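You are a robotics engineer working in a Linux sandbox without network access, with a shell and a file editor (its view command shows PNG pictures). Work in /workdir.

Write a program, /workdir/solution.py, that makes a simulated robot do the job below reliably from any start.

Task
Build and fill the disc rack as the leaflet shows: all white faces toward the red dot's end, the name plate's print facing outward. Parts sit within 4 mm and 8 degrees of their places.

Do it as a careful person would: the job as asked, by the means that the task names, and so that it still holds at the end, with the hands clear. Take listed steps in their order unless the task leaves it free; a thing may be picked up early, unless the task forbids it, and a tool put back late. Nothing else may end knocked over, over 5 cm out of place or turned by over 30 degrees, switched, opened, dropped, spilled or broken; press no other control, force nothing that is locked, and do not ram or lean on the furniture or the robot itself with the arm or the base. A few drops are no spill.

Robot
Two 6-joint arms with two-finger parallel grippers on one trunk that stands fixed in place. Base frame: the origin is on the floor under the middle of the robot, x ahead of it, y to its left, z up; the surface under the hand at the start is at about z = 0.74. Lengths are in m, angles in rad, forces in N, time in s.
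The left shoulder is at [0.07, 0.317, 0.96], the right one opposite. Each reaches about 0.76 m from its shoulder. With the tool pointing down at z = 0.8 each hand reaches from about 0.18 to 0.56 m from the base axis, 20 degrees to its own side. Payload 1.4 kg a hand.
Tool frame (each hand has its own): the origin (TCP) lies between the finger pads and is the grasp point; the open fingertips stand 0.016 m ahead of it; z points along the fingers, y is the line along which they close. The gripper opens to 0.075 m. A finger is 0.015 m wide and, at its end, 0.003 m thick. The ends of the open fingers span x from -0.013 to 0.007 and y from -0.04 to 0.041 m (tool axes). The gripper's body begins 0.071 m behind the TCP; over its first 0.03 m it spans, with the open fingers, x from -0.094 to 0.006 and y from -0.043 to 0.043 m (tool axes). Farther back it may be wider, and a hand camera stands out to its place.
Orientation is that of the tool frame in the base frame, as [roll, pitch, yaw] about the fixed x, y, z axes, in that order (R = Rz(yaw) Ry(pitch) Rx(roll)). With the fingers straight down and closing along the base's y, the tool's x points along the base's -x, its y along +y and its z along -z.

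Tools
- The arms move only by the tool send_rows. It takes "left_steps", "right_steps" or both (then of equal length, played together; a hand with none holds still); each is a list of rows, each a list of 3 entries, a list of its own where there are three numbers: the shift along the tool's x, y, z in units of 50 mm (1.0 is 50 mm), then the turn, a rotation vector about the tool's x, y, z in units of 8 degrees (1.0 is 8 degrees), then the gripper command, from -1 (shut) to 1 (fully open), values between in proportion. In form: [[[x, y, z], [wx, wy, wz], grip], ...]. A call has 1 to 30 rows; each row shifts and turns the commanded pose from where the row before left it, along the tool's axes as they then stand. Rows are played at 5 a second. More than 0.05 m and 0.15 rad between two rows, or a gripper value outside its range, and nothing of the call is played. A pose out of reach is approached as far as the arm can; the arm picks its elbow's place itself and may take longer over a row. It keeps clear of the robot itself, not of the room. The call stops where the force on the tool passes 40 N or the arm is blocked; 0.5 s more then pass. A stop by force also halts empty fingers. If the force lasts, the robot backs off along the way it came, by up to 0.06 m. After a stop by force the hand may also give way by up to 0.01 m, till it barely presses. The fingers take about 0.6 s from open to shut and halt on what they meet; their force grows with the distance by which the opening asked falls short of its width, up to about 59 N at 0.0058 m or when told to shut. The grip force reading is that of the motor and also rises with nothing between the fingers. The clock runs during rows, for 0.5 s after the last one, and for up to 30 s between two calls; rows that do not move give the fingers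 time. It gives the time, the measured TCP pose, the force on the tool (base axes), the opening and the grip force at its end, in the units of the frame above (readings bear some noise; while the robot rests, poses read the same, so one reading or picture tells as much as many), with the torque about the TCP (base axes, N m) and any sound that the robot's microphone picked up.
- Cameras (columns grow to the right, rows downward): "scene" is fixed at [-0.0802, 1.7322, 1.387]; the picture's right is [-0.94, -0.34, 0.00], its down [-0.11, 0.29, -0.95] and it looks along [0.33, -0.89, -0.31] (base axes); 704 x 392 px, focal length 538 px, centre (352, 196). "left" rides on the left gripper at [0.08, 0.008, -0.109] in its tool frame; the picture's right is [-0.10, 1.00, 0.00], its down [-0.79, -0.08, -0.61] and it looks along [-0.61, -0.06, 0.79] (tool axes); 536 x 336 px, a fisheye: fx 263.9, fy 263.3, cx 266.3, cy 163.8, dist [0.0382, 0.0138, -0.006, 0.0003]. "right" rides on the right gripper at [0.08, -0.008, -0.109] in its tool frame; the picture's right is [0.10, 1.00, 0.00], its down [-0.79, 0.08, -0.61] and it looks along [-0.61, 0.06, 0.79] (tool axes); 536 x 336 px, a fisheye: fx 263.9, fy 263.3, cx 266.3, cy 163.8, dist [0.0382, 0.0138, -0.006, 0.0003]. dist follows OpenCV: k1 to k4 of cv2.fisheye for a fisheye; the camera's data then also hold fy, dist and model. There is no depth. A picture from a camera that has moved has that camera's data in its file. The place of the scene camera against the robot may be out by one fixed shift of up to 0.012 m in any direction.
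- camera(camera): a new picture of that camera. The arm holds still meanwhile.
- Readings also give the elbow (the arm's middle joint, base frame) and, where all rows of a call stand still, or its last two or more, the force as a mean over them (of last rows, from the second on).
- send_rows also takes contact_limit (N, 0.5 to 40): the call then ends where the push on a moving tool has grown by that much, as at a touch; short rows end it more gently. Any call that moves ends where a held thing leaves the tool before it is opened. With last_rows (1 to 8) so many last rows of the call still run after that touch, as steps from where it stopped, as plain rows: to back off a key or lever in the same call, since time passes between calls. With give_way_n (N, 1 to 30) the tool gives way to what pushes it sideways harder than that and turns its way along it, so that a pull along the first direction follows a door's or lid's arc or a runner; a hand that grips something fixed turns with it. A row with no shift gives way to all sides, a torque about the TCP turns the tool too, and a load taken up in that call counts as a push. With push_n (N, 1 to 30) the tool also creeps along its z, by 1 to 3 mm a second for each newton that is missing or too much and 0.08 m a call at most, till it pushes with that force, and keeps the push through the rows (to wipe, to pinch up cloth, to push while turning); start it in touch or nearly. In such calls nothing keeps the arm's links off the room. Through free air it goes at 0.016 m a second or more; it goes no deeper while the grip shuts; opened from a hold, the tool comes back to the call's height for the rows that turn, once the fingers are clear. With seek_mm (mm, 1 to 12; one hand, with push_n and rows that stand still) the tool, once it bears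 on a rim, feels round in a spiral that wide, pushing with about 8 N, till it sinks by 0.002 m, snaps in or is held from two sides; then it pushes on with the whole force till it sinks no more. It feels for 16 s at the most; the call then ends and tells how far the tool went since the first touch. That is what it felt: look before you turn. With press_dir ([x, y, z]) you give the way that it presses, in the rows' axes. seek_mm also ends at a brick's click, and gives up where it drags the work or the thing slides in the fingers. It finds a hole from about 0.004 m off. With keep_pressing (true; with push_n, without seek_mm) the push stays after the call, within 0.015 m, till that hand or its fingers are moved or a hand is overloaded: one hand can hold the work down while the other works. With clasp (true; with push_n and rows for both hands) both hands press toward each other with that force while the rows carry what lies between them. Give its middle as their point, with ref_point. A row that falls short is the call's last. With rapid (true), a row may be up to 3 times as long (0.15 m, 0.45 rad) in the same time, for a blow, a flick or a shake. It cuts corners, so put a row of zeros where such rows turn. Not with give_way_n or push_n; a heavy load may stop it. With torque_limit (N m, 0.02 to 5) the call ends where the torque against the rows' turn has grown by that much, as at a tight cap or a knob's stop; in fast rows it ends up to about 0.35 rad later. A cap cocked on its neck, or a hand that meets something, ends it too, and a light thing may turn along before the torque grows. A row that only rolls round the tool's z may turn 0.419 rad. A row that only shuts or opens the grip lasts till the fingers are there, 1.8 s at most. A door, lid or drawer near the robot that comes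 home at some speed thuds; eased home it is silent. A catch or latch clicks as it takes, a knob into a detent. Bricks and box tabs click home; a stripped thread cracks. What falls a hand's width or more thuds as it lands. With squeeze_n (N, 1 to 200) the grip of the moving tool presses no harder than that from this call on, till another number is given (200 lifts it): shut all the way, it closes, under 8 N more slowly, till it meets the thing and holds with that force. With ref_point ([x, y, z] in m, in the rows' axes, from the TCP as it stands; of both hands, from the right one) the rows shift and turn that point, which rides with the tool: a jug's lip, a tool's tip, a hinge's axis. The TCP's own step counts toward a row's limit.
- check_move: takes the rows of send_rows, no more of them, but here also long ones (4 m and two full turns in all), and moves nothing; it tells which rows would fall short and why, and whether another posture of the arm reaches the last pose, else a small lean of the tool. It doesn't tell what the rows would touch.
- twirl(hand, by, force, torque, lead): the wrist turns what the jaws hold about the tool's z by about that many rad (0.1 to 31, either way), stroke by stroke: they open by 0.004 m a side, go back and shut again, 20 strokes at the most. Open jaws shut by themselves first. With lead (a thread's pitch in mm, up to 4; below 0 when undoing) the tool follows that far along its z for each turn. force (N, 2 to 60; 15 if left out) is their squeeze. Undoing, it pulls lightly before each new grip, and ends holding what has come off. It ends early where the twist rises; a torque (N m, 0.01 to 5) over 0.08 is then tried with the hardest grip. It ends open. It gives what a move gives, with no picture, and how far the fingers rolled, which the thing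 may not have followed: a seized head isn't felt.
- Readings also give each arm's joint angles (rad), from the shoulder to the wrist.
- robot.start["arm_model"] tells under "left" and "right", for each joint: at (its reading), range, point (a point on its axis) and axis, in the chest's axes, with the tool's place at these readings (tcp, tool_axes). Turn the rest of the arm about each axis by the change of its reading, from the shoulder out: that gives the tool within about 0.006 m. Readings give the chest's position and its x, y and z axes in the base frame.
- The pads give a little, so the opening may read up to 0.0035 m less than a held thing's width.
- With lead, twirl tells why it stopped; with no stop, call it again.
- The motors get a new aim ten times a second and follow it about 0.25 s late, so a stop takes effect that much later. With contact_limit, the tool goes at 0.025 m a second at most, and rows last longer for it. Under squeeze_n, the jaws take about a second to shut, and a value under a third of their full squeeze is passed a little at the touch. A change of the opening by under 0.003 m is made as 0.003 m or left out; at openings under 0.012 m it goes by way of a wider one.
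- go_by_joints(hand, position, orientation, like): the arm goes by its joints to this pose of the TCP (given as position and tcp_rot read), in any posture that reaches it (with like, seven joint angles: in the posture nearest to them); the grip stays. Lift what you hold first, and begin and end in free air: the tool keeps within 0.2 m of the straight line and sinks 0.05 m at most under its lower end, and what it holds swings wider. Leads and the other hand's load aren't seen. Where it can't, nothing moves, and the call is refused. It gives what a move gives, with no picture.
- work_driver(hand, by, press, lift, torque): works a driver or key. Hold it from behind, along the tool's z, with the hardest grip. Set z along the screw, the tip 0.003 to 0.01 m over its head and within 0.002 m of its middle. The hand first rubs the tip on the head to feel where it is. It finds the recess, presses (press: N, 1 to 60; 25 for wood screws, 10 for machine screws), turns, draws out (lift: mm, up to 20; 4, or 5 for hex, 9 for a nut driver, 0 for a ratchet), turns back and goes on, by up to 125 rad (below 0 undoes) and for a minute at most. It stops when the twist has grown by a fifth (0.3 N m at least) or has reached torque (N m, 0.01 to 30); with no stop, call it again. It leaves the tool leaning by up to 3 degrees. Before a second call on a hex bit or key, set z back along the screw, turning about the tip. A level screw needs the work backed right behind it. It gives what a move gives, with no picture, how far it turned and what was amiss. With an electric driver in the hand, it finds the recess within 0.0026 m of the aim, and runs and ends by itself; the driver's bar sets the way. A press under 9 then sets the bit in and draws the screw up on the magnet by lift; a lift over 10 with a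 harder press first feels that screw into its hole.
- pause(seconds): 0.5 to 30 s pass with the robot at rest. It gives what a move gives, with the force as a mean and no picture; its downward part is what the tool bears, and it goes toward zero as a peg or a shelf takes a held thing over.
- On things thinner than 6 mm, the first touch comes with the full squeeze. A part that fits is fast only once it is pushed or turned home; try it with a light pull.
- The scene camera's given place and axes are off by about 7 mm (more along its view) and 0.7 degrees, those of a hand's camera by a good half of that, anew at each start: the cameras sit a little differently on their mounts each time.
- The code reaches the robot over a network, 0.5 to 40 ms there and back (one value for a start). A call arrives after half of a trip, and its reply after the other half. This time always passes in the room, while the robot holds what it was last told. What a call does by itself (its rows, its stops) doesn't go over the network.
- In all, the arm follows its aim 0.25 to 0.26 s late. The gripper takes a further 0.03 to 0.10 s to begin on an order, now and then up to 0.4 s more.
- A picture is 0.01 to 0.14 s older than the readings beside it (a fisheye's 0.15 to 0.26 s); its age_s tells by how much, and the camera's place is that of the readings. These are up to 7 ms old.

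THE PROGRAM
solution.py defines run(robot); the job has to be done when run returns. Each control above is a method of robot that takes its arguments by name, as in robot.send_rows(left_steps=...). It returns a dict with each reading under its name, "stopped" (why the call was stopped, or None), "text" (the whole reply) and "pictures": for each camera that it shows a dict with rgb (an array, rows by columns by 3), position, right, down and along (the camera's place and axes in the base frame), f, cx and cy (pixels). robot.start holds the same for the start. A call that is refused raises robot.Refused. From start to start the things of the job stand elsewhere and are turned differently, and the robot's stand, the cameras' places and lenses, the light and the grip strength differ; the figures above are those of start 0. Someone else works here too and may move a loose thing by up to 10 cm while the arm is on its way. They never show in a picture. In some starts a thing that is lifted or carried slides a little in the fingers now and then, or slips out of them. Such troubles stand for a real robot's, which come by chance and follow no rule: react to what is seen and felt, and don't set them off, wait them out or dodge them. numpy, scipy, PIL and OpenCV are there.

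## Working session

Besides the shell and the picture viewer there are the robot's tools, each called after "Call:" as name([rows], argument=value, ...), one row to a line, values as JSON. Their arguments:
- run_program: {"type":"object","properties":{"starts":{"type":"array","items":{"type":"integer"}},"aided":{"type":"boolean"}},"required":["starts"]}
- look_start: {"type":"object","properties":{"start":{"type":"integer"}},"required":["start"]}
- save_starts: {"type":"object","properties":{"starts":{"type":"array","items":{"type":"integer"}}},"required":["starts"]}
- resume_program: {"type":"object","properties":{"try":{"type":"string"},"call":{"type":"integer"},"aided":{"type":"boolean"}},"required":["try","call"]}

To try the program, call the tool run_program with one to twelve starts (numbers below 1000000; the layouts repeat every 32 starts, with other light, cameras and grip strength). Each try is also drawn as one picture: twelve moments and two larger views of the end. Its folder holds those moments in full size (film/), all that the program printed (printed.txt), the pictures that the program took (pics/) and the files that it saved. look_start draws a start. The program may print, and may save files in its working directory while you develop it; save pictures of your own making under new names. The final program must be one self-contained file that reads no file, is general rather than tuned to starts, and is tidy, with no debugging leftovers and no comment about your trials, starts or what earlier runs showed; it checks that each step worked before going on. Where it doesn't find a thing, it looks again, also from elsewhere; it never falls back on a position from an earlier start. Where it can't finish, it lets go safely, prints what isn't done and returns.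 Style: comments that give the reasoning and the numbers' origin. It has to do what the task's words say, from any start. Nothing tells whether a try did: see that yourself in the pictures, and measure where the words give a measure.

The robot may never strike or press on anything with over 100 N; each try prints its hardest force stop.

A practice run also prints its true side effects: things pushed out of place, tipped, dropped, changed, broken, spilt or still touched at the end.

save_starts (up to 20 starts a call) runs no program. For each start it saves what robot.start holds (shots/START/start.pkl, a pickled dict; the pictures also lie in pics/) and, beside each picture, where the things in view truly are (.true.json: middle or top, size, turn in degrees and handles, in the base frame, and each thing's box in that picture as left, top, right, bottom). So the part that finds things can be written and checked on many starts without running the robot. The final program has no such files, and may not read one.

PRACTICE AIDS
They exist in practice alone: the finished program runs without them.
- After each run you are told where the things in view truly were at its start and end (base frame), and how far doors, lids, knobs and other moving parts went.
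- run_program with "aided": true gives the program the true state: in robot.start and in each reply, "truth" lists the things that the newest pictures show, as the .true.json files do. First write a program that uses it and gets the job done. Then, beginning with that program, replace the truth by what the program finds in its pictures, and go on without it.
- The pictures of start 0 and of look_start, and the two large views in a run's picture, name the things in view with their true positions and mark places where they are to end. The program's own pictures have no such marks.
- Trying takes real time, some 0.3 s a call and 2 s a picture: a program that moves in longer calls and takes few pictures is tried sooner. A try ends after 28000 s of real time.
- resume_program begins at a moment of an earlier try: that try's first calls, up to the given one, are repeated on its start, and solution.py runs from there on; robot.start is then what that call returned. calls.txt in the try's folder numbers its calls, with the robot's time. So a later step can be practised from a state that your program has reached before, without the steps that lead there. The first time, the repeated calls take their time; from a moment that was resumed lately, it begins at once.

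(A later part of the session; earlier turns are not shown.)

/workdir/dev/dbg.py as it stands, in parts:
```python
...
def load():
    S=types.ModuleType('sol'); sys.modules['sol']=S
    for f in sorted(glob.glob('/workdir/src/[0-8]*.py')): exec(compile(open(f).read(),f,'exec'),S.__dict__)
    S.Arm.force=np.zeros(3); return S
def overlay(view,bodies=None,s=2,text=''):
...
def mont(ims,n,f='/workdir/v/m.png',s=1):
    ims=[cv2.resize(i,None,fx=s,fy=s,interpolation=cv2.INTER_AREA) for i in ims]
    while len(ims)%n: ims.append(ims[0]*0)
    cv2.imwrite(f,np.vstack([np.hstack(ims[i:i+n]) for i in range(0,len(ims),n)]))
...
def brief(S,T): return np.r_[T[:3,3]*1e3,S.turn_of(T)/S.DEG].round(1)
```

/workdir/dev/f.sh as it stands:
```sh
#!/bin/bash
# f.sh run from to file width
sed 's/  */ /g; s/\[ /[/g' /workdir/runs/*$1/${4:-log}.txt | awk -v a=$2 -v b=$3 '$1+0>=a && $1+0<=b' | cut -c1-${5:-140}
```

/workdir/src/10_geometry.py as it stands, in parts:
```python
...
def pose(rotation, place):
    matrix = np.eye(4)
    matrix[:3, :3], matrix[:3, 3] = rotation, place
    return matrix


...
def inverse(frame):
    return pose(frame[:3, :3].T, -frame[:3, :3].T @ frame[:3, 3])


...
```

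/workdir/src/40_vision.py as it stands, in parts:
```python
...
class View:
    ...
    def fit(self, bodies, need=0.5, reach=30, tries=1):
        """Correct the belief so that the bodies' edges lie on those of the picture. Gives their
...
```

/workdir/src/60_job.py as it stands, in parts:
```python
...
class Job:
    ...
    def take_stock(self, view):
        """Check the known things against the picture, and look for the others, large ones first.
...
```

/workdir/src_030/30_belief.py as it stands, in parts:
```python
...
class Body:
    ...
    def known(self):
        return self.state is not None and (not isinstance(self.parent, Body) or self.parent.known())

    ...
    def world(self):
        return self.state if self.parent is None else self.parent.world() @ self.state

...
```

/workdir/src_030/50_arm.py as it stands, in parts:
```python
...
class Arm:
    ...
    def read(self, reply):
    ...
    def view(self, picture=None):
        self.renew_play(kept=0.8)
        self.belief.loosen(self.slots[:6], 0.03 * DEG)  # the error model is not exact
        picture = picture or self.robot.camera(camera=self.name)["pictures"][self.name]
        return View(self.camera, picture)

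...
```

```bash
cd /workdir; cp solution.py solution_033.py; cp -r src src_033; cat src/45_parts.py src/55_plan.py; cat dev/dry.py
```

```text
# ---------------------------------------------------------------------------------------------
# The parts and the ways to hold them. Costs are in units of a radian of awkward posture.
# ---------------------------------------------------------------------------------------------

# The places in the plinth's frame, as the leaflet shows them: the rail on the pegs, and the name
# plate 9 mm deep in its slot with the print outward.
RAIL_SEAT = shift(0, 18 * MM, 28 * MM)
PLATE_SEAT = shift(0, -42 * MM, 34 * MM) @ turn(-Z * np.pi / 2)
# The places in the rail's frame. The half turn brings a disc's white face (+x) round to the red
# dot's end (-x).
DIVIDER_SEATS = [shift(x * MM, 0, 27 * MM) for x in POCKETS]
DISC_SEATS = [shift(x * MM, 0, 41 * MM) @ turn(Z * np.pi) for x in GAPS]


class Grip:
    """The tool's pose in the part's frame, the part's width between the pads, and the opening
    with which the fingers come."""

    def __init__(self, tool, width, opening, cost):
        self.tool, self.width, self.opening, self.cost = tool, width, opening, cost


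PITCHES = np.arange(-25, 51, 5) * DEG


def top_grips(size, bite, aside=0.0, pitches=PITCHES, cost=0.0):
    """By the faces, from the edge that is to be on top."""
    tip = Y * aside + Z * (size[2] / 2 - bite)
    return [Grip(hand_at(tip, yaw, pitch), size[0], size[0] + 19 * MM, cost + abs(pitch - 5 * DEG))
            for yaw in (-np.pi / 2, np.pi / 2) for pitch in pitches]


def edge_grips(size, ahead, back):
    """Across a part that lies on either face, this far back from its middle, with the lower corner
    of the fingertips 1 mm over the bench. The hand points along ahead and down, and so leaves the
    part ahead of it free for the other hand."""
    width = abs(np.cross(X, ahead)) @ size
    return [Grip(pose(np.c_[ahead, np.cross(up, ahead), up], -up * size[0] / 2)
                 @ hand_at((-back, 0, (1 + 4.5 * np.sin(pitch)) * MM), 0, pitch),
                 width, width + 20 * MM, abs(pitch - 20 * DEG))
            for up in (X, -X) for pitch in np.arange(15, 46, 5) * DEG]


def rakes():
    """The ways to push a part along z, from a frame on its rear rim: the shut fingertips stand
    7 mm behind it, and come over the part or from a side. With the wrist rolled the camera is out
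    of the way, so the hand can lie flatter and reaches 7 cm farther than in a grip."""
    angles = np.array(list(product(range(-75, 76, 25), (20, 35, 45, 55, 62), (0, -90, 90)))) * DEG
    return [Grip(turn(-Y * np.pi / 2) @ hand_at(-7 * MM * X, np.pi + yaw, pitch)
                 @ shift(*FINGERTIP) @ turn(Z * roll) @ shift(*-FINGERTIP),
                 0, 0, abs(pitch - 30 * DEG) + 0.3 * abs(yaw))
            for yaw, pitch, roll in angles]


class Part(Body):
    """A thing that is to be put in. Its symmetries are the turns that leave it as it is.
    While it is held, grip tells how, and gripped is its true pose in the hand."""

    def __init__(self, belief, name, shape, symmetries, grips):
        super().__init__(belief, name, shape)
        self.symmetries, self.grips = symmetries, grips
        self.grip = self.gripped = None


def make_rail(belief):
    """The fingers go into the two pockets beside the middle one, so they close along the rail and
    the camera sees both pegs. The more upright the hand, the farther back its heel must stay.
    Where only one end is in reach, its end stop serves to fetch the rail."""
    grips = []
    for pitch in PITCHES[2:]:
        tip = X * max(-8, 8 * (pitch / (22 * DEG) - 1)) + Z * (10 if pitch >= 0 else 13)
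        tool = turn(Z * np.pi / 2) @ hand_at(tip * MM, 0, pitch)
        grips.append(Grip(tool, 30 * MM, 34 * MM, abs(pitch - 12 * DEG)))
    for stop in top_grips(np.array([8.6, 30, 2 * 47.6]) * MM, 16 * MM, cost=2):
        grips.append(Grip(shift(79 * MM) @ stop.tool, stop.width, stop.opening, stop.cost))
    return Part(belief, "rail", Rail(), [shift(), turn(Z * np.pi)], grips)


def make_divider(belief, number):
    shape = Slab((8, 30, 42), bevel=0.7)
    grips = top_grips(shape.size, 13 * MM) + edge_grips(shape.size, Z, 8 * MM)
    half_turns = [turn(axis * np.pi) for axis in (X, Y, Z)]
    return Part(belief, f"divider no. {number}", shape, [shift(), *half_turns], grips)


def make_disc(belief, number):
    """A seated disc stands only 15 mm over the dividers; a slanting hand has to bite less deep."""
    grips = (top_grips(Disc.size, 13 * MM, pitches=[0])
             + top_grips(Disc.size, 9 * MM, pitches=[0], cost=0.5) + edge_grips(Disc.size, Z, 0))
    spins = [turn(X * spin * DEG) for spin in range(0, 360, 10)]
    return Part(belief, f"disc no. {number}", Disc(), spins, grips)


def make_plate(belief):
    """The grips near the ends leave room for the other hand."""
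    shape = Plate()
    grips = top_grips(shape.size, 11 * MM)
    for end in (-1, 1):
        grips += top_grips(shape.size, 11 * MM, end * 25 * MM, cost=0.3)
        grips += edge_grips(shape.size, Y * end, 28 * MM)
    return Part(belief, "name plate", shape, [shift()], grips)


# ---------------------------------------------------------------------------------------------
# Planning
# ---------------------------------------------------------------------------------------------

EASY_SPOT = np.array([0.36, 0.0])  # both arms reach it in nearly any posture
MEETING_SPOTS = np.array([(0.32, 0, 0.88), (0.38, 0.04, 0.9), (0.3, 0.1, 0.88), (0.34, 0, 0.96)])
TIGHT = -2.5 * MM  # the least room at the end of an aimed move; the hand's model is a little stout


def awkwardness(arm, tool, headroom):
    """The cost of a posture, or None if the arm can't work from 5 mm under it up to headroom."""
    if tool[2, 2] > -0.4 or arm.slack(shift(z=-5 * MM) @ tool) < 0:
        return None
    slack = min(arm.slack(tool), arm.slack(shift(z=headroom) @ tool))
    if slack < 0:
        return None
    # Joints near their limits cost most. With the wrist rolled, the fingers close along the arm,
    # where it is half as exact. And after a failure another way is worth a try.
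    return (3 * max(0, 0.35 - slack) + 0.3 * np.arccos(-tool[2, 2])
            + 0.2 * abs(joints_for(arm.base, tool)[5])
            + sum(0.5 * np.exp(-(apart(tool, failure) / 0.03) ** 2) for failure in arm.failures))


def holds(part, ways, frames, spread, headroom=0.04):
    """For each way (an arm and a grip), the best of the frames (a cost and a pose of the part) in
    which the hand has reach and room, cheapest first. Spread fingers need more room."""
    found = []
    ignore = [part] + [body for body in part.belief.bodies() if isinstance(body.shape, Hand)]
    for arm, grip in ways:
        options = [SimpleNamespace(arm=arm, grip=grip, frame=frame, cost=cost + grip.cost + more)
                   for cost, frame in frames
                   if (more := awkwardness(arm, frame @ grip.tool, headroom)) is not None]
        if options:
            tools = [shift(z=z) @ option.frame @ grip.tool
                     for option in options for z in (0, headroom)]
            room = arm.clearance(tools, grip.opening if spread else grip.width + 5 * MM, ignore)
            options = list(compress(options, room.reshape(-1, 2).min(1) > TIGHT))
        for option in options:
            if abs(option.frame[2, 0]) > 0.5:  # the camera may lose a lying part behind the rack
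                eye = (option.frame @ grip.tool @ arm.camera.state)[:3, 3]
                corners = apply(option.frame, part.shape.solids[0].corners * (0, 1, 1))
                option.cost += 4 * (1 - part.belief.unhidden(corners, eye, ignore).mean())
        found += sorted(options, key=lambda option: option.cost)[:1]
    return sorted(found, key=lambda option: option.cost)


def meeting(pick, put):
    """A pose of the part in which the arm that picks it can hand it to the one that puts it in,
    or None. The two hands point down in a V."""
    given, taken = pick.grip.tool, put.grip.tool
    for taker in (Hand(put.grip.width), Hand(put.grip.opening)):
        gaps = Hand(pick.grip.width).gaps(apply(inverse(given) @ taken, taker.points))
        if (gaps < 1.5 * taker.margins()).any():  # the errors of both arms add up
            return None
    across, up = unit(given[:3, 2] - taken[:3, 2]), -unit(given[:3, 2] + taken[:3, 2])
    level = inverse(pose(np.c_[across, np.cross(up, across), up], 0))
    options = []
    for spot, yaw, tilt, roll in product(MEETING_SPOTS * (1, pick.arm.side, 1),
                                         range(-180, 180, 20), (-25, -10, 5), (-25, 0, 25)):
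        place = (shift(*spot) @ turn(Z * yaw * DEG) @ turn(Y * tilt * DEG) @ turn(X * roll * DEG)
                 @ level)
        slack = pick.arm.slack(place @ given)
        if slack > 0.1:
            slack = min(slack, *(put.arm.slack(place @ taken @ shift(z=z)) for z in (0, -0.06)))
        if slack > 0.1:
            options.append((spot[2] + 0.1 * abs(roll * DEG) - min(slack, 0.4), place))
    ignore = [pick.arm.load(), pick.arm.hand, put.arm.hand]
    for _, place in sorted(options, key=lambda option: option[0]):
        if all(way.arm.clearance([place @ way.grip.tool], 0.064, ignore)[0] > 0.015
               for way in (pick, put)):
            return place
    return None


def best_plan(part, picks, puts):
    """The cheapest pick and put that share their grip or allow a hand-over, with the place of that
    hand-over; or None. The rail is too long to be swung about between the hands."""
    def cost(pair):
        return pair[0].cost + pair[1].cost + 3 * (pair[0].arm is not pair[1].arm)

    for pick, put in sorted(product(picks, puts), key=cost):
        if pick.arm is put.arm:
            if pick.grip is put.grip:
                return pick, put, None
        elif not isinstance(part.shape, Rail) and (place := meeting(pick, put)) is not None:
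            return pick, put, place
    return None


def room_on_way(body, frames, ignore=()):
    """The least gap between the body, in these poses, and the other things on the bench."""
    carried = [other for other in body.belief.bodies() if other.root().parent]
    points = np.array([apply(frame, body.shape.points) for frame in frames])
    return body.belief.gaps(points, [*carried, *body.family(), *ignore]).min()


def resting(part, grip):
    """How a part in this grip can rest on the bench: on the side that points away from the hand,
    and rather on a face than on an edge."""
    level = min((shift(), turn(Y * np.pi / 2), turn(-Y * np.pi / 2)),
                key=lambda level: (level @ grip.tool)[2, 2] - 0.1 * abs(level[2, 0]))
    return shift(z=-apply(level, part.shape.points)[:, 2].min()) @ level


def free_places(part, arm, grip):
    """Poses in which the arm could put the part down on the open bench, the handiest first."""
    stance, bare = resting(part, grip), part.belief.bare
    spots = sorted(BENCH[12:26:2, 18:64:2].reshape(-1, 3),  # x from 0.24 to 0.48, y within 0.44
                   key=lambda spot: length(spot[:2] - EASY_SPOT))
    for spot, yaw in product(spots, [0] if isinstance(part.shape, Disc) else range(0, 360, 30)):
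        # The yaw counts from the way in which the arm comes straight on.
        straight = bearing(spot - arm.base) - bearing(-(stance @ grip.tool)[:2, 0])
        place = shift(*spot) @ turn(Z * (straight + yaw * DEG)) @ stance
        cells = ((apply(place, part.shape.points) - BENCH[0, 0]) / CELL).round().astype(int)
        if (bare[cells[:, 0], cells[:, 1]].all() and room_on_way(part, [place]) > 0.02
                and holds(part, [(arm, grip)], [(0, place)], spread=True)):
            yield place


def swept(way, place):
    """Whether the plinth, on this way, closes in on a disc at this place to under 14 mm."""
    gaps = Plinth().gaps(np.array([(inverse(frame) @ place)[:3, 3] for frame in way]))
    return gaps.min() < min(gaps[0] - 2 * MM, Disc.size[1] / 2 + 14 * MM)


def towing(plinth, arm, movable=()):
    """The plinth's poses, from the present one on, on the best way to slide it toward the arm:
    first lengthwise, then crosswise. Up to 0.5 m from its foot the hand can stay nearly upright,
    where it is the most exact, and past 0.51 m it can't put the name plate in. Under x = 0.4 its
    camera meets the shelf. Starting at all has to gain 2 cm, and so has each disc in the way."""
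    here = plinth.world()
    sockets = np.vstack([PLATE_SEAT[:3, 3], apply(RAIL_SEAT, GAPS[:, None] * X * MM)])
    discs = [thing.world() for thing in movable if isinstance(thing.shape, Disc)]
    enough = min(room_on_way(plinth, [here], movable), 0.012) - 3 * MM

    def cost(step):
        ends = apply(here @ shift(*step), sockets)[:, :2]
        spans = length(ends - arm.base[:2])
        return (max(spans.max(), 0.5) + 3 * max(spans[0], 0.51) - min(ends[:, 0].min(), 0.4)
                + 0.15 * abs(step).sum() + 0.02 * step.any())

    def hand_follows(way):
        tools = [frame @ inverse(here) @ arm.world() for frame in way[1:]]
        return (min(map(arm.slack, tools)) > 0
                and arm.clearance(tools, arm.opening, [plinth]).min() > TIGHT)

    least, best = cost(np.zeros(2)), [here]
    for step in sorted(np.array(list(product(range(-8, 9), range(-12, 13)))) * 0.02, key=cost):
        if cost(step) >= least:
            break
        way, corner = [here], step * (1, 0)
        for start, end in ((0 * step, corner), (corner, step)):
            legs = np.linspace(start, end, 1 + round(length(end - start) / 0.02))
            way += [here @ shift(*leg) for leg in legs[1:]]
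        total = cost(step) + 0.02 * sum(swept(way, disc) for disc in discs)
        if (total < least and room_on_way(plinth, way, movable) > enough
                and (not arm.load() or hand_follows(way))):
            least, best = total, way
    return best


"""kinematic dry run of the job on saved layouts: perfect arms, no pictures"""
from dbg import *
import traceback
S=load(); from sol import *
V='-v' in sys.argv
KD=pickle.load(open('/workdir/dev/discs.pkl','rb'))
LF={18:(.712,-.155,-136),4:(.741,.248,-89),6:(.65,.17,-89),7:(.65,.175,-87),8:(.62,.14,-92),9:(.553,.247,-82),10:(.629,.188,-97),11:(.732,.287,-89),13:(.758,.069,-94),17:(.64,.06,-88),20:(.731,.177,-84),3:(.691,.252,-88)}
LAST=[0]
S.NOTE=lambda *a:(LAST.__setitem__(0,a) or V and a[0]=='dragged' or V and a[0]=='PLAN' or a[0] in('DRAG','RELAY','PULL') or a[0]=='PLAN' and (max(a[3],a[5])>1.5 or a[4]=='right')) and print('   ',*[brief(S,x) if getattr(x,'shape',0)==(4,4) else np.round(x,2) if not isinstance(x,str) else x for x in a])
class Rob:
    Refused=ValueError
    def __init__(s,d):
        s.start=d; s.d=dict(d); s.T={h:pose(Rotation.from_euler('xyz',d[h+'_tcp_rot']).as_matrix(),d[h+'_position']) for h in('left','right')}; s.w={'left':0,'right':0}; s.t=0; s.n=0; s.worst={}
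    def camera(s,camera): s.n+=1; return dict(pictures={camera:{'x':1}})
    def send_rows(s,**k):
        for h in s.T:
            rows=k.get(h+'_steps',[]); assert len(rows)<=30
            for p,w,g in rows:
                assert np.isfinite([p,w]).all() and length(p)<=1 and length(w)*8*DEG<=.15 and -1<=g<=1
                s.T[h]=s.T[h]@shift(*np.array(p)*.05)@turn(np.array(w)*8*DEG); s.t+=.2
                o=(g+1)/2*.075; s.w[h]*=o<s.w[h]; s.d[h+'_opening']=max(o,s.w[h])
            s.d[h+'_position']=s.T[h][:3,3]; s.d[h+'_tcp_rot']=Rotation.from_matrix(s.T[h][:3,:3]).as_euler('xyz')
        s.t+=.5; return dict(s.d,stopped=None)
class FV(View):
    def __init__(s,camera,picture): s.camera=camera; s.belief=camera.belief; s.picture=PIC; s.size=np.array([536,336])
    def fit(s,*a,**k): return .9
    support=fit
    def sees(s,p): return s.shows(p[None,:3,3]+.01*Z,.5)[0]
    def sightings(s,shape):
        if shape is not Disc: return [p for n,p in W.items() if n==type(shape).__name__.lower() and s.sees(p)]
        return [p for p in W['discs'] if s.sees(p) and s.belief.gaps(p[None,:3,3]+.005*Z,[])[0]>0]
    def recognise(s,b,places,sockets=()):
        if places and V: print('     found',b.name,places[0][:2,3])
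        if places: b.put(None,places[0]@(Disc.stances[int(places[0][0,3]*1e3)%2] if 'disc' in b.name else shift())); return .9
    def chart(s): s.belief.bare|=s.shows(BENCH,.55)
    def ink(s,p): return 1,1
    def confirms(s,p): return True
S.View=FV
co=Job.close_on
def close_on(self,arm,part,guise,grip):
    arm.robot.w[arm.name]=grip.width-.001; p=part.world()[:2,3]
    if part in self.discs and part.parent is None: W['discs']=[d for d in W['discs'] if length(d[:2,3]-p)>.02]
    return co(self,arm,part,guise,grip)
Job.close_on=close_on
dr=Job.rake
def drag(self,disc):
    p=disc.world()[:2,3]; dr(self,disc); q=p+.06*LAST[0][1][:2]
    if disc is self.plate: W['holder']=shift(*.5*(q-p))@W['holder']; return
    W['discs']=[d for d in W['discs'] if length(d[:2,3]-p)>.02]+[shift(*(p+.65*(q-p)),.74)]
Job.rake=drag
ro=Arm.route
def route(self,goal):
    P=ro(self,goal); c=self.clearance(P,self.opening,load=self.load()).min(); sl=self.slack(goal)
    if c<-.002 or sl<-.02: print('    route',self.name,getattr(self.load(),'name',''),'clear %.3f slack %.2f'%(c,sl),self.world()[:3,3],goal[:3,3])
    return P
Arm.route=route
for s in [int(a) for a in sys.argv[1:] if a!='-v'] or range(22):
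    seed=s; s=s if s<22 else s%22
    d=pickle.load(open(f'/workdir/shots/{s}/start.pkl','rb')); tr=truth(s); PIC=d['pictures']['left']
    th=lambda n:[shift(*t['centre'][:2],.74)@turn(Z*t['yaw']*DEG) for t in tr if t['name']==n]
    W=dict(plinth=th('rack plinth')[0],rail=th('rack rail')[0],holder=th('name plate')[0]@shift(y=-.0675),discs=th('show disc'),leaflet=shift(*LF[s][:2],.74)@turn(Z*LF[s][2]*DEG) if s in LF else shift(.75,.25,.74)@turn(-Z*1.57))
    rng=np.random.default_rng(s)
    if s in KD: W['discs']=[shift(*p,.74) for p in KD[s]]
    while len(W['discs'])<8:
        p=shift(rng.uniform(.25,.6),rng.uniform(-.35,-.2),.74)
        if min(length(p[:2,3]-q[:2,3]) for q in W['discs'])>.08: W['discs'].append(p)
    if seed>=22:
        rng=np.random.default_rng(seed); c=W['plinth'][:3,3]*(1,1,0)
        for _ in range(500):
            G=shift(rng.uniform(.42,.66),rng.uniform(.08,.31))@turn(Z*rng.uniform(-8,8)*DEG+Z*44*DEG*(s==18))@shift(*-c)
            if seed>=1000: G=shift(rng.uniform(.52,.64),rng.uniform(-.12,.05))@turn(Z*(rng.uniform(-46,-25)+44*(s==18))*DEG)@shift(*-c)
            P=[(G@p)[:2,3] for p in W['discs']+[W['rail'],W['holder']@shift(y=.0675)]]
            if all(p[0]>.18 and min(length(p-(.06,.3)),length(p-(.06,-.3)))<.71 for p in P) and length(P[-1]-(.06,.3))<.64 and P[-2][0]>.22: break
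        W={k:[G@p for p in v] if k=='discs' else G@v for k,v in W.items()}
        if rng.random()<.5: W['plinth']=W['plinth']@turn(Z*np.pi)
        print('  ',*[f"{k} {W[k][0,3]:.2f},{W[k][1,3]:.2f},{bearing(W[k][:,0])/DEG:.0f}" for k in('plinth','rail','holder')])
    s=seed
    r=Rob(d); t=time.time()
    try: S.run(r); e=''
    except Setback as x: e=str(x)
    except Exception: e=traceback.format_exc()[-500:]
    print(s,'%.0fs %d pictures, cpu %.0f'%(r.t,r.n,time.time()-t),e)
```

View /workdir/runs/033_start26/film.png

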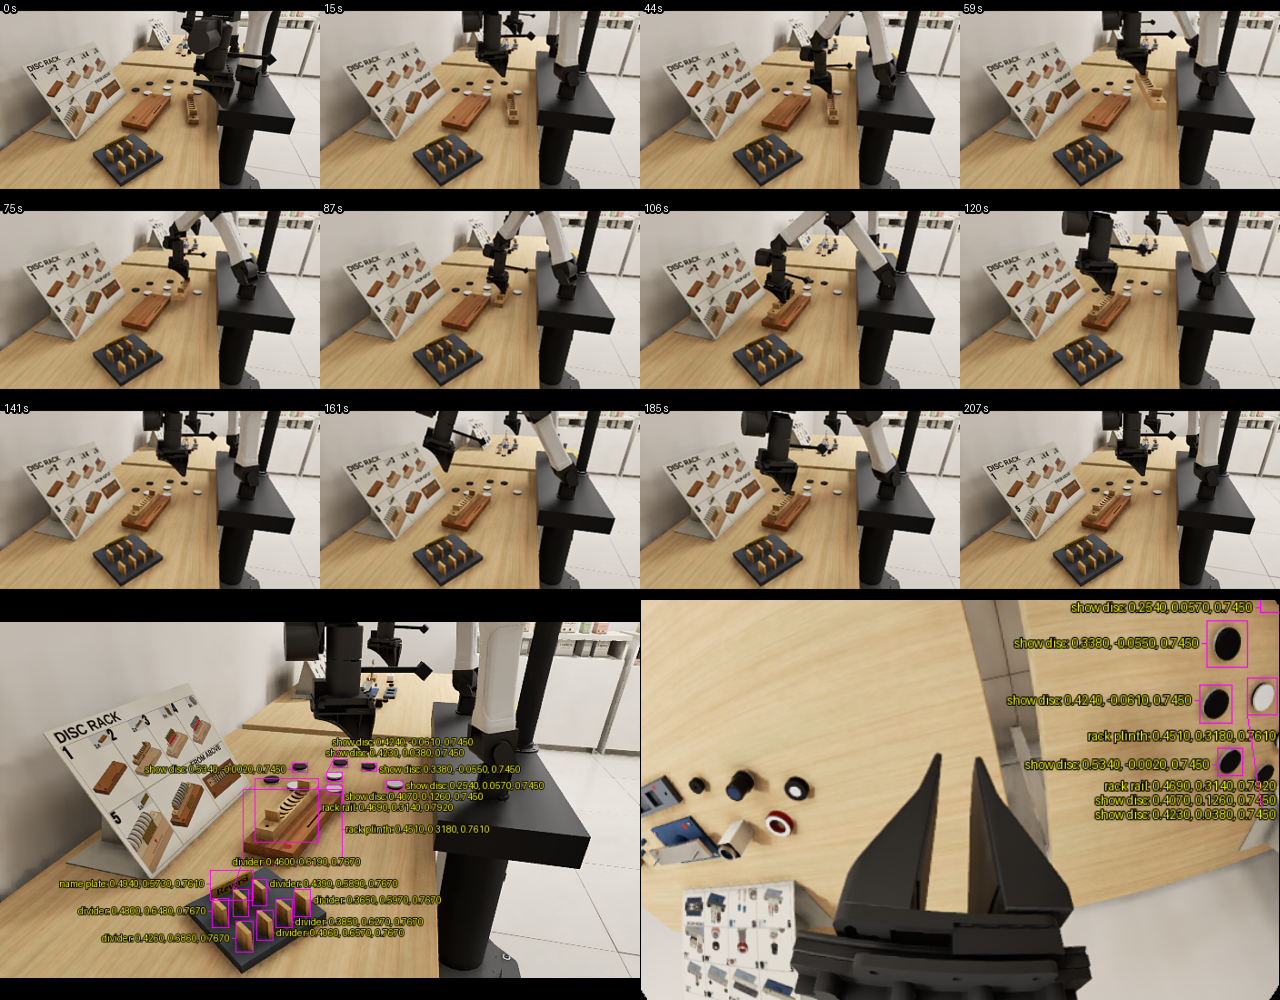

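```bash
cd /workdir; ./build.sh; sed -n '/^class Holder/,/^class Hand/p' src/20_shapes.py; grep -n "DIVIDER_HOMES =\|PLATE_HOME =" -A2 src/20_shapes.py
```

```text
2024 solution.py
class Holder(Shape):
    """The dark block in which the dividers and the name plate stand at first."""
    solids = [box(span(0, 160), span(0, 165), (0, 16))]
    tint, height, yaws = "slate", 14, range(0, 90, 6)
    inside, outside = patch(span(0, 156), span(0, 156)), surround(82, 82)
    stances = [turn(Z * quarter * np.pi / 2) for quarter in range(4)]
    deck = 16
    pockets = ([rectangle(span(x, 10.3), span(y, 32.5), 16, dark=1) for x, y, _ in DIVIDER_HOMES]
               + [rectangle(span(0, 82.4), span(PLATE_HOME[1], 6.4), 16, dark=1)])

    def edges(self, eye):
        return np.vstack([silhouette(rectangle(span(0, 160), span(0, 165), z, dark=1), facing, eye)
                          for z, facing in ((0, -1), (16, 1))] + self.pockets)


def lying(size):
    """The poses of a flat part, thin along its x, that lies on either face."""
    return [shift(z=size[0] / 2) @ turn(Y * side * np.pi / 2) for side in (-1, 1)]


class Slab(Shape):
    """A divider or the name plate: origin in the middle, x through its thickness, z up as it is
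    to stand. Bevels make it look smaller than it is."""
    tint, yaws = "edge", range(0, 180, 10)
    likeness, rivals, spacing, sight, proof = 0.15, 10, 15, 450, 0.7

    def __init__(self, size, bevel):
        self.size = np.array(size) * MM
        self.solids = [box(*(span(0, s - bevel) for s in size))]
        # Seen edge-on in the hand, only the short edges tell its height, so they are repeated.
        edges = box_edges(*(span(0, s - bevel) for s in size))
        self.outline = np.repeat(edges, np.where(edges[:, 3], round(24 / size[0]), 1), axis=0)
        self.height, self.stances = size[0], lying(self.size)[:1]
        self.inside, *beside = (
            rectangle(span(0, size[2] + more), span(0, size[1] + more), 0)[:, :2] / MM
            for more in (0, 24, -12))
        self.outside = np.vstack(beside)


class Plate(Slab):
    """The print is on the face toward +x. It fills a band 60 mm long and 10 mm high."""
    ink, blank = (patch(span(0, 60), zs) for zs in ((-4, 2), (10, 12)))

    def __init__(self):
        super().__init__((4, 80, 30), bevel=0.3)
        self.stances = [turn(Z * yaw) @ stance for yaw in (0, np.pi) for stance in lying(self.size)]


class Disc(Shape):
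    """Origin in the middle; the half toward +x is white, the other one black."""
    size = np.array([10, 44, 44]) * MM
    solids = [Solid(np.vstack([np.roll(21.8 * spokes(36) + Z * z, 1, 1) for z in (-4.8, 4.8)]))]
    tint, height, yaws = "grey", 7, [0]
    inside = np.vstack([r * spokes(2 * r)[:, :2] for r in range(3, 20, 2)])
    outside = np.vstack([r * spokes(2 * r)[:, :2] for r in range(28, 37, 2)])
    stances = lying(size)
    rivals, sight = 12, 500

    def edges(self, eye):
        """Worked out with the disc's axis as z, and then turned round to x. Where half of the
        flank looks narrower than 1.5 pixels, its seam and its far rim merge into one edge."""
        def flank_wider(rim, pixels):
            toward = eye - rim[:, :3]
            outward = (toward * rim[:, 6:]).sum(1)
            return outward * 5 * MM * FOCUS > pixels * length(toward) * abs(toward[:, 2])

        eye = np.roll(eye, -1)
        rims = []
        for facing in (-1, 1):
            rim = silhouette(circle(Z * 4.8 * facing, 21.9, dark=1, count=36), facing, eye)
            rims.append(rim if eye[2] * facing > 0 else rim[flank_wider(rim, 1.5)])
        rims[1][:, 6:] = 0  # the white half may look lighter or darker than what is behind it
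        seam = circle(0 * Z, 22.05, dark=1, count=36)
        seam = seam[flank_wider(seam, 0)]
        seam[:, 6:] = flank_wider(seam, 1.5)[:, None] * Z
        spread = np.arccos(min(1, 22 * MM / length(eye[:2])))
        flanks = [turn(Z * (bearing(eye) + side * spread))[:3, 0] * 22 for side in (-1, 1)]
        # Seen edge-on, only these two short lines tell the disc's height, so they count twice.
        ends = [line(flank - 5 * Z, flank + 5 * Z) for flank in flanks] * 2
        return np.roll(np.vstack([*rims, seam, *ends]).reshape(-1, 3, 3), 1, 2).reshape(-1, 9)


class Leaflet(Shape):
    """An A3 sheet that leans back by 30 degrees on a flat foot, and faces the robot. The origin is
    the middle of its lower edge. Only the lower ends of its sides stand out against the bench; they
    alone tell how far along it stands, so they are repeated."""
    solids = [Solid([(x, y, z) for x in span(0, 420) for y, z in ((0, 3), (149, 260), (160, 3))]),
              box(span(0, 420), (0, 190), (0, 3))]
    outline = np.vstack([line((-210, 0, 3), (210, 0, 3))]
                        + [line((x, 0, 3), (x, 40, 72)) for x in span(0, 420)] * 4)
    tint, height, yaws = "grey", 3, range(-150, -29, 4)
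    inside = patch(span(0, 412), (4, 14))
    borders = [patch(span(0, 412), (-12, -8)),
               patch(span(-240, 30), (-10, 20)), patch(span(240, 30), (-10, 20))]
    outside = np.vstack(borders)
    stances = [shift()]
    rivals, spacing, proof = 12, 30, 0.75


class FullRack(Shape):
    """The room that the rail with its discs will take up, in the plinth's frame."""
    solids = [box(span(0, 170), span(18, 44), (0, 91)), box(span(0, 236), span(18, 40), (0, 52))]


class Shelf(Shape):
    """The robot's own beam and the arms' feet on it, in the base frame, with the 12 mm by which
    the robot keeps its hands off them (as check_move tells). Those 12 mm hide nothing."""
    solids = [box((-82, 172), (-462, 462), (813, 907))] + [
        box((0, 180), span(y, 130), (880, 925)) for y in (-300, 300)]
    grown = -12


class Hand(Shape):
180:DIVIDER_HOMES = [(x, y, 27) for y in (-52.5, 13.5) for x in (-54, -18, 18, 54)][:7]
181:PLATE_HOME = (0, 67.5, 21)
182-
183-
```

Call:
run_program(starts=[28,31,26])

```text
start 28: the program ran to its end; ended at 1217 s after 863 calls; force stops 0; side effects: none; picture: runs/035_start28/film.png
truly, at the start (base frame, m): rack plinth middle [0.494, -0.138, 0.761], turned -87.0 degrees; rack rail middle [0.288, -0.332, 0.764], turned 146.0 degrees; divider middle [0.427, 0.203, 0.767], turned -102.0 degrees; divider middle [0.419, 0.168, 0.767], turned -102.0 degrees; divider middle [0.412, 0.133, 0.767], turned -102.0 degrees; divider middle [0.404, 0.098, 0.767], turned -102.0 degrees; divider middle [0.491, 0.19, 0.767], turned -102.0 degrees; divider middle [0.484, 0.154, 0.767], turned -102.0 degrees; divider middle [0.476, 0.119, 0.767], turned -102.0 degrees; name plate middle [0.533, 0.126, 0.761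], turned -102.0 degrees; show disc middle [0.263, -0.082, 0.745], turned 85.0 degrees; show disc middle [0.336, -0.457, 0.745], turned -80.0 degrees; show disc middle [0.287, -0.536, 0.745], turned 11.0 degrees; show disc middle [0.44, -0.358, 0.745], turned -94.0 degrees; show disc middle [0.438, -0.459, 0.745], turned -95.0 degrees; show disc middle [0.553, -0.504, 0.745], turned -3.0 degrees
truly, at the end (base frame, m): rack plinth middle [0.494, -0.137, 0.761], turned -87.0 degrees; rack rail middle [0.512, -0.137, 0.792], turned 93.0 degrees; divider middle [0.509, -0.079, 0.795], turned -87.0 degrees; divider middle [0.51, -0.098, 0.795], turned -87.0 degrees; divider middle [0.511, -0.118, 0.795], turned -87.0 degrees; divider middle [0.512, -0.137, 0.795], turned -87.0 degrees; divider middle [0.513, -0.157, 0.795], turned -87.0 degrees; divider middle [0.514, -0.176, 0.795], turned -87.0 degrees; divider middle [0.515, -0.195, 0.795], turned -87.0 degrees; name plate middle [0.452, -0.139, 0.774], turned -87.0 degrees; show disc middle [0.508, -0.068, 0.809], turned -177.0 degrees; show disc middle [0.511, -0.107, 0.809], turned 3.0 degrees; show disc middle [0.512, -0.127, 0.809], turned -177.0 degrees; show disc middle [0.51, -0.088, 0.809], turned -177.0 degrees; show disc middle [0.512, -0.147, 0.809], turned -177.0 degrees; show disc middle [0.515, -0.206, 0.809], turned -177.0 degrees
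robot 1217s, real 1212s, cpu 203s, 272 pictures

start 31: the program ran to its end; ended at 955 s after 782 calls; force stops 0; side effects: none; picture: runs/035_start31/film.png
truly, at the start (base frame, m): rack plinth middle [0.553, 0.172, 0.761], turned -83.0 degrees; rack rail middle [0.356, 0.26, 0.764], turned -71.0 degrees; divider middle [0.541, 0.521, 0.767], turned -112.0 degrees; divider middle [0.528, 0.488, 0.767], turned -112.0 degrees; divider middle [0.514, 0.454, 0.767], turned -112.0 degrees; divider middle [0.501, 0.421, 0.767], turned -112.0 degrees; divider middle [0.603, 0.496, 0.767], turned -112.0 degrees; divider middle [0.589, 0.463, 0.767], turned -112.0 degrees; divider middle [0.576, 0.43, 0.767], turned -112.0 degrees; name plate middle [0.633, 0.426, 0.761], turned -112.0 degrees; show disc middle [0.348, -0.171, 0.745], turned 154.0 degrees; show disc middle [0.447, -0.17, 0.745], turned -74.0 degrees; show disc middle [0.342, 0.045, 0.745], turned 171.0 degrees; show disc middle [0.504, -0.021, 0.745], turned -76.0 degrees; show disc middle [0.519, -0.2, 0.745], turned -118.0 degrees; show disc middle [0.431, -0.026, 0.745], turned -89.0 degrees
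truly, at the end (base frame, m): rack plinth middle [0.496, 0.166, 0.761], turned -83.0 degrees; rack rail middle [0.513, 0.169, 0.792], turned -83.0 degrees; divider middle [0.506, 0.227, 0.795], turned -83.0 degrees; divider middle [0.508, 0.207, 0.795], turned -83.0 degrees; divider middle [0.511, 0.188, 0.795], turned -83.0 degrees; divider middle [0.513, 0.169, 0.795], turned -83.0 degrees; divider middle [0.516, 0.149, 0.795], turned -83.0 degrees; divider middle [0.518, 0.13, 0.795], turned -83.0 degrees; name plate middle [0.454, 0.161, 0.774], turned -83.0 degrees; show disc middle [0.508, 0.218, 0.809], turned -173.0 degrees; show disc middle [0.512, 0.179, 0.809], turned -173.0 degrees; show disc middle [0.505, 0.236, 0.809], turned -173.0 degrees; show disc middle [0.515, 0.159, 0.809], turned -173.0 degrees; show disc middle [0.517, 0.14, 0.809], turned -173.0 degrees; show disc middle [0.509, 0.198, 0.809], turned 7.0 degrees; show disc middle [0.52, 0.12, 0.809], turned -173.0 degrees
robot 955s, real 1003s, cpu 137s, 265 pictures

start 26: the program ran to its end; ended at 253 s after 158 calls; force stops 0; side effects: none; picture: runs/035_start26/film.png
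truly, at the start (base frame, m): rack plinth middle [0.451, 0.318, 0.761], turned -99.0 degrees; rack rail middle [0.268, 0.249, 0.764], turned -80.0 degrees; divider middle [0.426, 0.686, 0.767], turned -125.0 degrees; divider middle [0.406, 0.657, 0.767], turned -125.0 degrees; divider middle [0.385, 0.627, 0.767], turned -125.0 degrees; divider middle [0.365, 0.597, 0.767], turned -125.0 degrees; divider middle [0.48, 0.648, 0.767], turned -125.0 degrees; divider middle [0.46, 0.619, 0.767], turned -125.0 degrees; divider middle [0.439, 0.589, 0.767], turned -125.0 degrees; name plate middle [0.494, 0.573, 0.761], turned -125.0 degrees; show disc middle [0.338, -0.055, 0.745], turned 174.0 degrees; show disc middle [0.254, 0.057, 0.745], turned -92.0 degrees; show disc middle [0.534, -0.002, 0.745], turned -12.0 degrees; show disc middle [0.407, 0.126, 0.745], turned -82.0 degrees; show disc middle [0.423, 0.038, 0.745], turned -103.0 degrees; show disc middle [0.424, -0.061, 0.745], turned -151.0 degrees
truly, at the end (base frame, m): rack plinth middle [0.451, 0.318, 0.761], turned -99.0 degrees; rack rail middle [0.468, 0.314, 0.792], turned 81.0 degrees; divider middle [0.426, 0.686, 0.767], turned -125.0 degrees; divider middle [0.406, 0.657, 0.767], turned -125.0 degrees; divider middle [0.385, 0.627, 0.767], turned -125.0 degrees; divider middle [0.365, 0.597, 0.767], turned -125.0 degrees; divider middle [0.48, 0.648, 0.767], turned -125.0 degrees; divider middle [0.46, 0.619, 0.767], turned -125.0 degrees; divider middle [0.439, 0.589, 0.767], turned -125.0 degrees; name plate middle [0.494, 0.573, 0.761], turned -125.0 degrees; show disc middle [0.338, -0.054, 0.745], turned 174.0 degrees; show disc middle [0.254, 0.057, 0.745], turned -92.0 degrees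; show disc middle [0.534, -0.002, 0.745], turned -12.0 degrees; show disc middle [0.407, 0.126, 0.745], turned -82.0 degrees; show disc middle [0.423, 0.038, 0.745], turned -103.0 degrees; show disc middle [0.424, -0.061, 0.745], turned -151.0 degrees
Trying again, as the rail has slipped out of the fingers.
Trying again, as the fingers shut to 0 mm at the rail.
Trying again, as the divider no. 1 is out of reach.
Trying again, as the divider no. 1 is out of reach.
Trying again, as the divider no. 1 is out of reach.
Trying again, as the divider no. 1 is out of reach.
Trying again, as the divider no. 1 is out of reach.
Trying again, as the divider no. 1 is out of reach.
Trying again, as the divider no. 1 is out of reach.
Trying again, as the divider no. 1 is out of reach.
Trying again, as the divider no. 1 is out of reach.
Trying again, as the divider no. 1 is out of reach.
Trying again, as the divider no. 1 is out of reach.
Giving up, as the divider no. 1 is out of reach.
Not put in: divider no. 1, divider no. 2, divider no. 3, divider no. 4, divider no. 5, divider no. 6, divider no. 7, disc no. 1, disc no. 2, disc no. 3, disc no. 4, disc no. 5, disc no. 6, disc no. 7, disc no. 8, name plate.
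robot 253s, real 272s, cpu 94s, 48 pictures
```

```bash
cd /workdir/dev; ls ../runs/033_start31/pics | grep png | sort -n | head -20 | tr '\n' ' '; head -30 ../runs/033_start31/calls.txt | tr '\n' ';'; f=$(ls ../runs/033_start31/pics | grep json | sort -n | sed -n 5p); cat ../runs/033_start31/pics/$f | tr -d ' \n'; echo; bash f.sh 035_start31 0 60 log 120
```

```text
000_left.png 000_right.png 000_scene.png 003_left.png 008_right.png 012_right.png 017_left.png 022_right.png 027_left.png 031_left.png 034_left.png 036_left.png 044_left.png 046_left.png 048_left.png 051_left.png 056_left.png 060_left.png 065_left.png 068_left.png 1 3.0 s send_rows;2 3.9 s send_rows;3 4.0 s camera;4 12.0 s send_rows;5 14.7 s send_rows;6 15.7 s send_rows;7 15.7 s camera;8 21.9 s send_rows;9 22.9 s send_rows;10 22.9 s camera;11 28.6 s send_rows;12 31.0 s send_rows;13 31.9 s send_rows;14 31.9 s camera;15 36.7 s send_rows;16 39.6 s send_rows;17 40.6 s send_rows;18 40.6 s camera;19 47.0 s send_rows;20 49.8 s send_rows;21 50.7 s send_rows;22 50.8 s camera;23 70.4 s send_rows;24 71.3 s send_rows;25 71.3 s camera;26 72.8 s send_rows;27 73.8 s send_rows;28 73.8 s camera;29 75.1 s send_rows;30 75.2 s camera;{"position":[0.3216,-0.1726,1.0603],"right":[-0.5386,0.8426,-0.0009],"down":[0.6604,0.4228,0.6205],"along":[0.5233,0.3336,-0.7842],"f":263.9,"cx":266.3,"cy":163.8,"fy":263.3,"dist":[0.0382,0.0138,-0.006,0.0003],"model":"fisheye","age_s":0.181}
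4s c3 p3 stock 5 discs lost lef:0.94 rig:0.96 lef:0.98 pli:0.88 pli:0.97 pli:0.71 pli:0.72 hol:0.00 hol:0.00 hol:0.84 ho
15s c7 p4 stock 1 discs lost rig:0.96 pli:0.86 pli:0.98 hol:0.86 rai:0.77 dis:0.96 dis:1.00 dis:0.00 dis:0.97 dis:0.00 d
22s c10 p5 stock 0 discs lost rig:0.89 pli:0.84 pli:0.00 hol:0.00 rai:0.00 lea:1.00 lea:1.00 dis:1.00 dis:0.91 dis:0.88 
31s c14 p6 stock 0 discs lost lef:0.92 pli:0.89 pli:0.97 hol:0.84 rai:0.91 lea:0.00 lea:0.00 dis:0.87 dis:0.00 dis:0.00 
40s c18 p7 stock 0 discs lost rig:0.91 pli:0.88 pli:0.93 hol:0.81 rai:0.84 lea:0.88 lea:0.00 lea:0.00 lea:0.00 lea:0.00 
40s c18 p7 PLAN rail left 0.34 left 0.38 7 7 
```

```bash
cd /workdir/dev; cat > rp.py <<'E'
"""replay the stock pictures of a run without hooks: rp.py RUN count"""
from dbg import *
S=load(); from sol import *
S.NOTE=lambda *a:print('   ',*a)
d='/workdir/runs/'+sys.argv[1]; s=int(d.split('start')[1])
def pic(n):
    p=json.load(open(f'{d}/pics/{n}.json')); p['rgb']=cv2.imread(f'{d}/pics/{n}.png')[:,:,::-1].copy(); return p
cam=lambda p:pose(Rotation.from_matrix(np.c_[p['right'],p['down'],p['along']]).as_matrix(),p['position'])
st=pickle.load(open(f'/workdir/shots/{s}/start.pkl','rb')); st['pictures']={h:pic('000_'+h) for h in('left','right')}
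job=Job(SimpleNamespace(start=st)); M={a.name:inverse(a.reading)@cam(st['pictures'][a.name]) for a in job.arms}
names=[f[:-4] for f in sorted(os.listdir(d+'/pics'),key=lambda f:int(f.split('_')[0])) if f.endswith('png')][3:]
def look(n):
    a=getattr(job,n.split('_')[1]); p=pic(n); T=cam(p)@inverse(M[a.name])
    a.read({a.name+'_tcp_rot':Rotation.from_matrix(T[:3,:3]).as_euler('xyz'),a.name+'_position':T[:3,3],a.name+'_opening':.015})
    v=a.view(p); v.fit([a.hand]); return v
if __name__=='__main__':
    ims=[]
    for n in names[:int(sys.argv[2])]:
        v=look(n); job.take_stock(v); ims.append(overlay(v,text=n))
        print(n,*[f'{b.name} {brief(S,b.world())[[0,1,5]]}' for b in job.things[:4] if b.known()])
    mont(ims,2)
E
python3 rp.py 033_start31 6
```

```text
    stock 5 discs lost
003_left plinth [554.3 173.6 -81.7] holder [ 563.1  453.8 -110.4] rail [354.9 256.4 110.7]
    stock 1 discs lost
008_right plinth [553.2 173.5 -82.6] holder [ 566.8  452.6 -111.6] rail [354.5 259.  109.9]
    stock 0 discs lost
012_right plinth [553.9 173.  -82.9] holder [ 568.9  451.9 -111.9] rail [355.4 259.4 109.7]
    stock 0 discs lost
017_left plinth [553.6 173.5 -82.7] holder [ 568.1  452.5 -111.8] rail [355.2 260.3 109.4]
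    stock 0 discs lost
022_right plinth [553.3 172.7 -82.9] holder [ 568.8  451.2 -112. ] rail [355.5 260.2 109.4]
    stock 0 discs lost
027_left plinth [553.3 173.  -83. ] holder [ 569.2  452.5 -111.8] rail [355.6 260.7 109.3] leaflet [ 529.3  605.2 -103.8]
```

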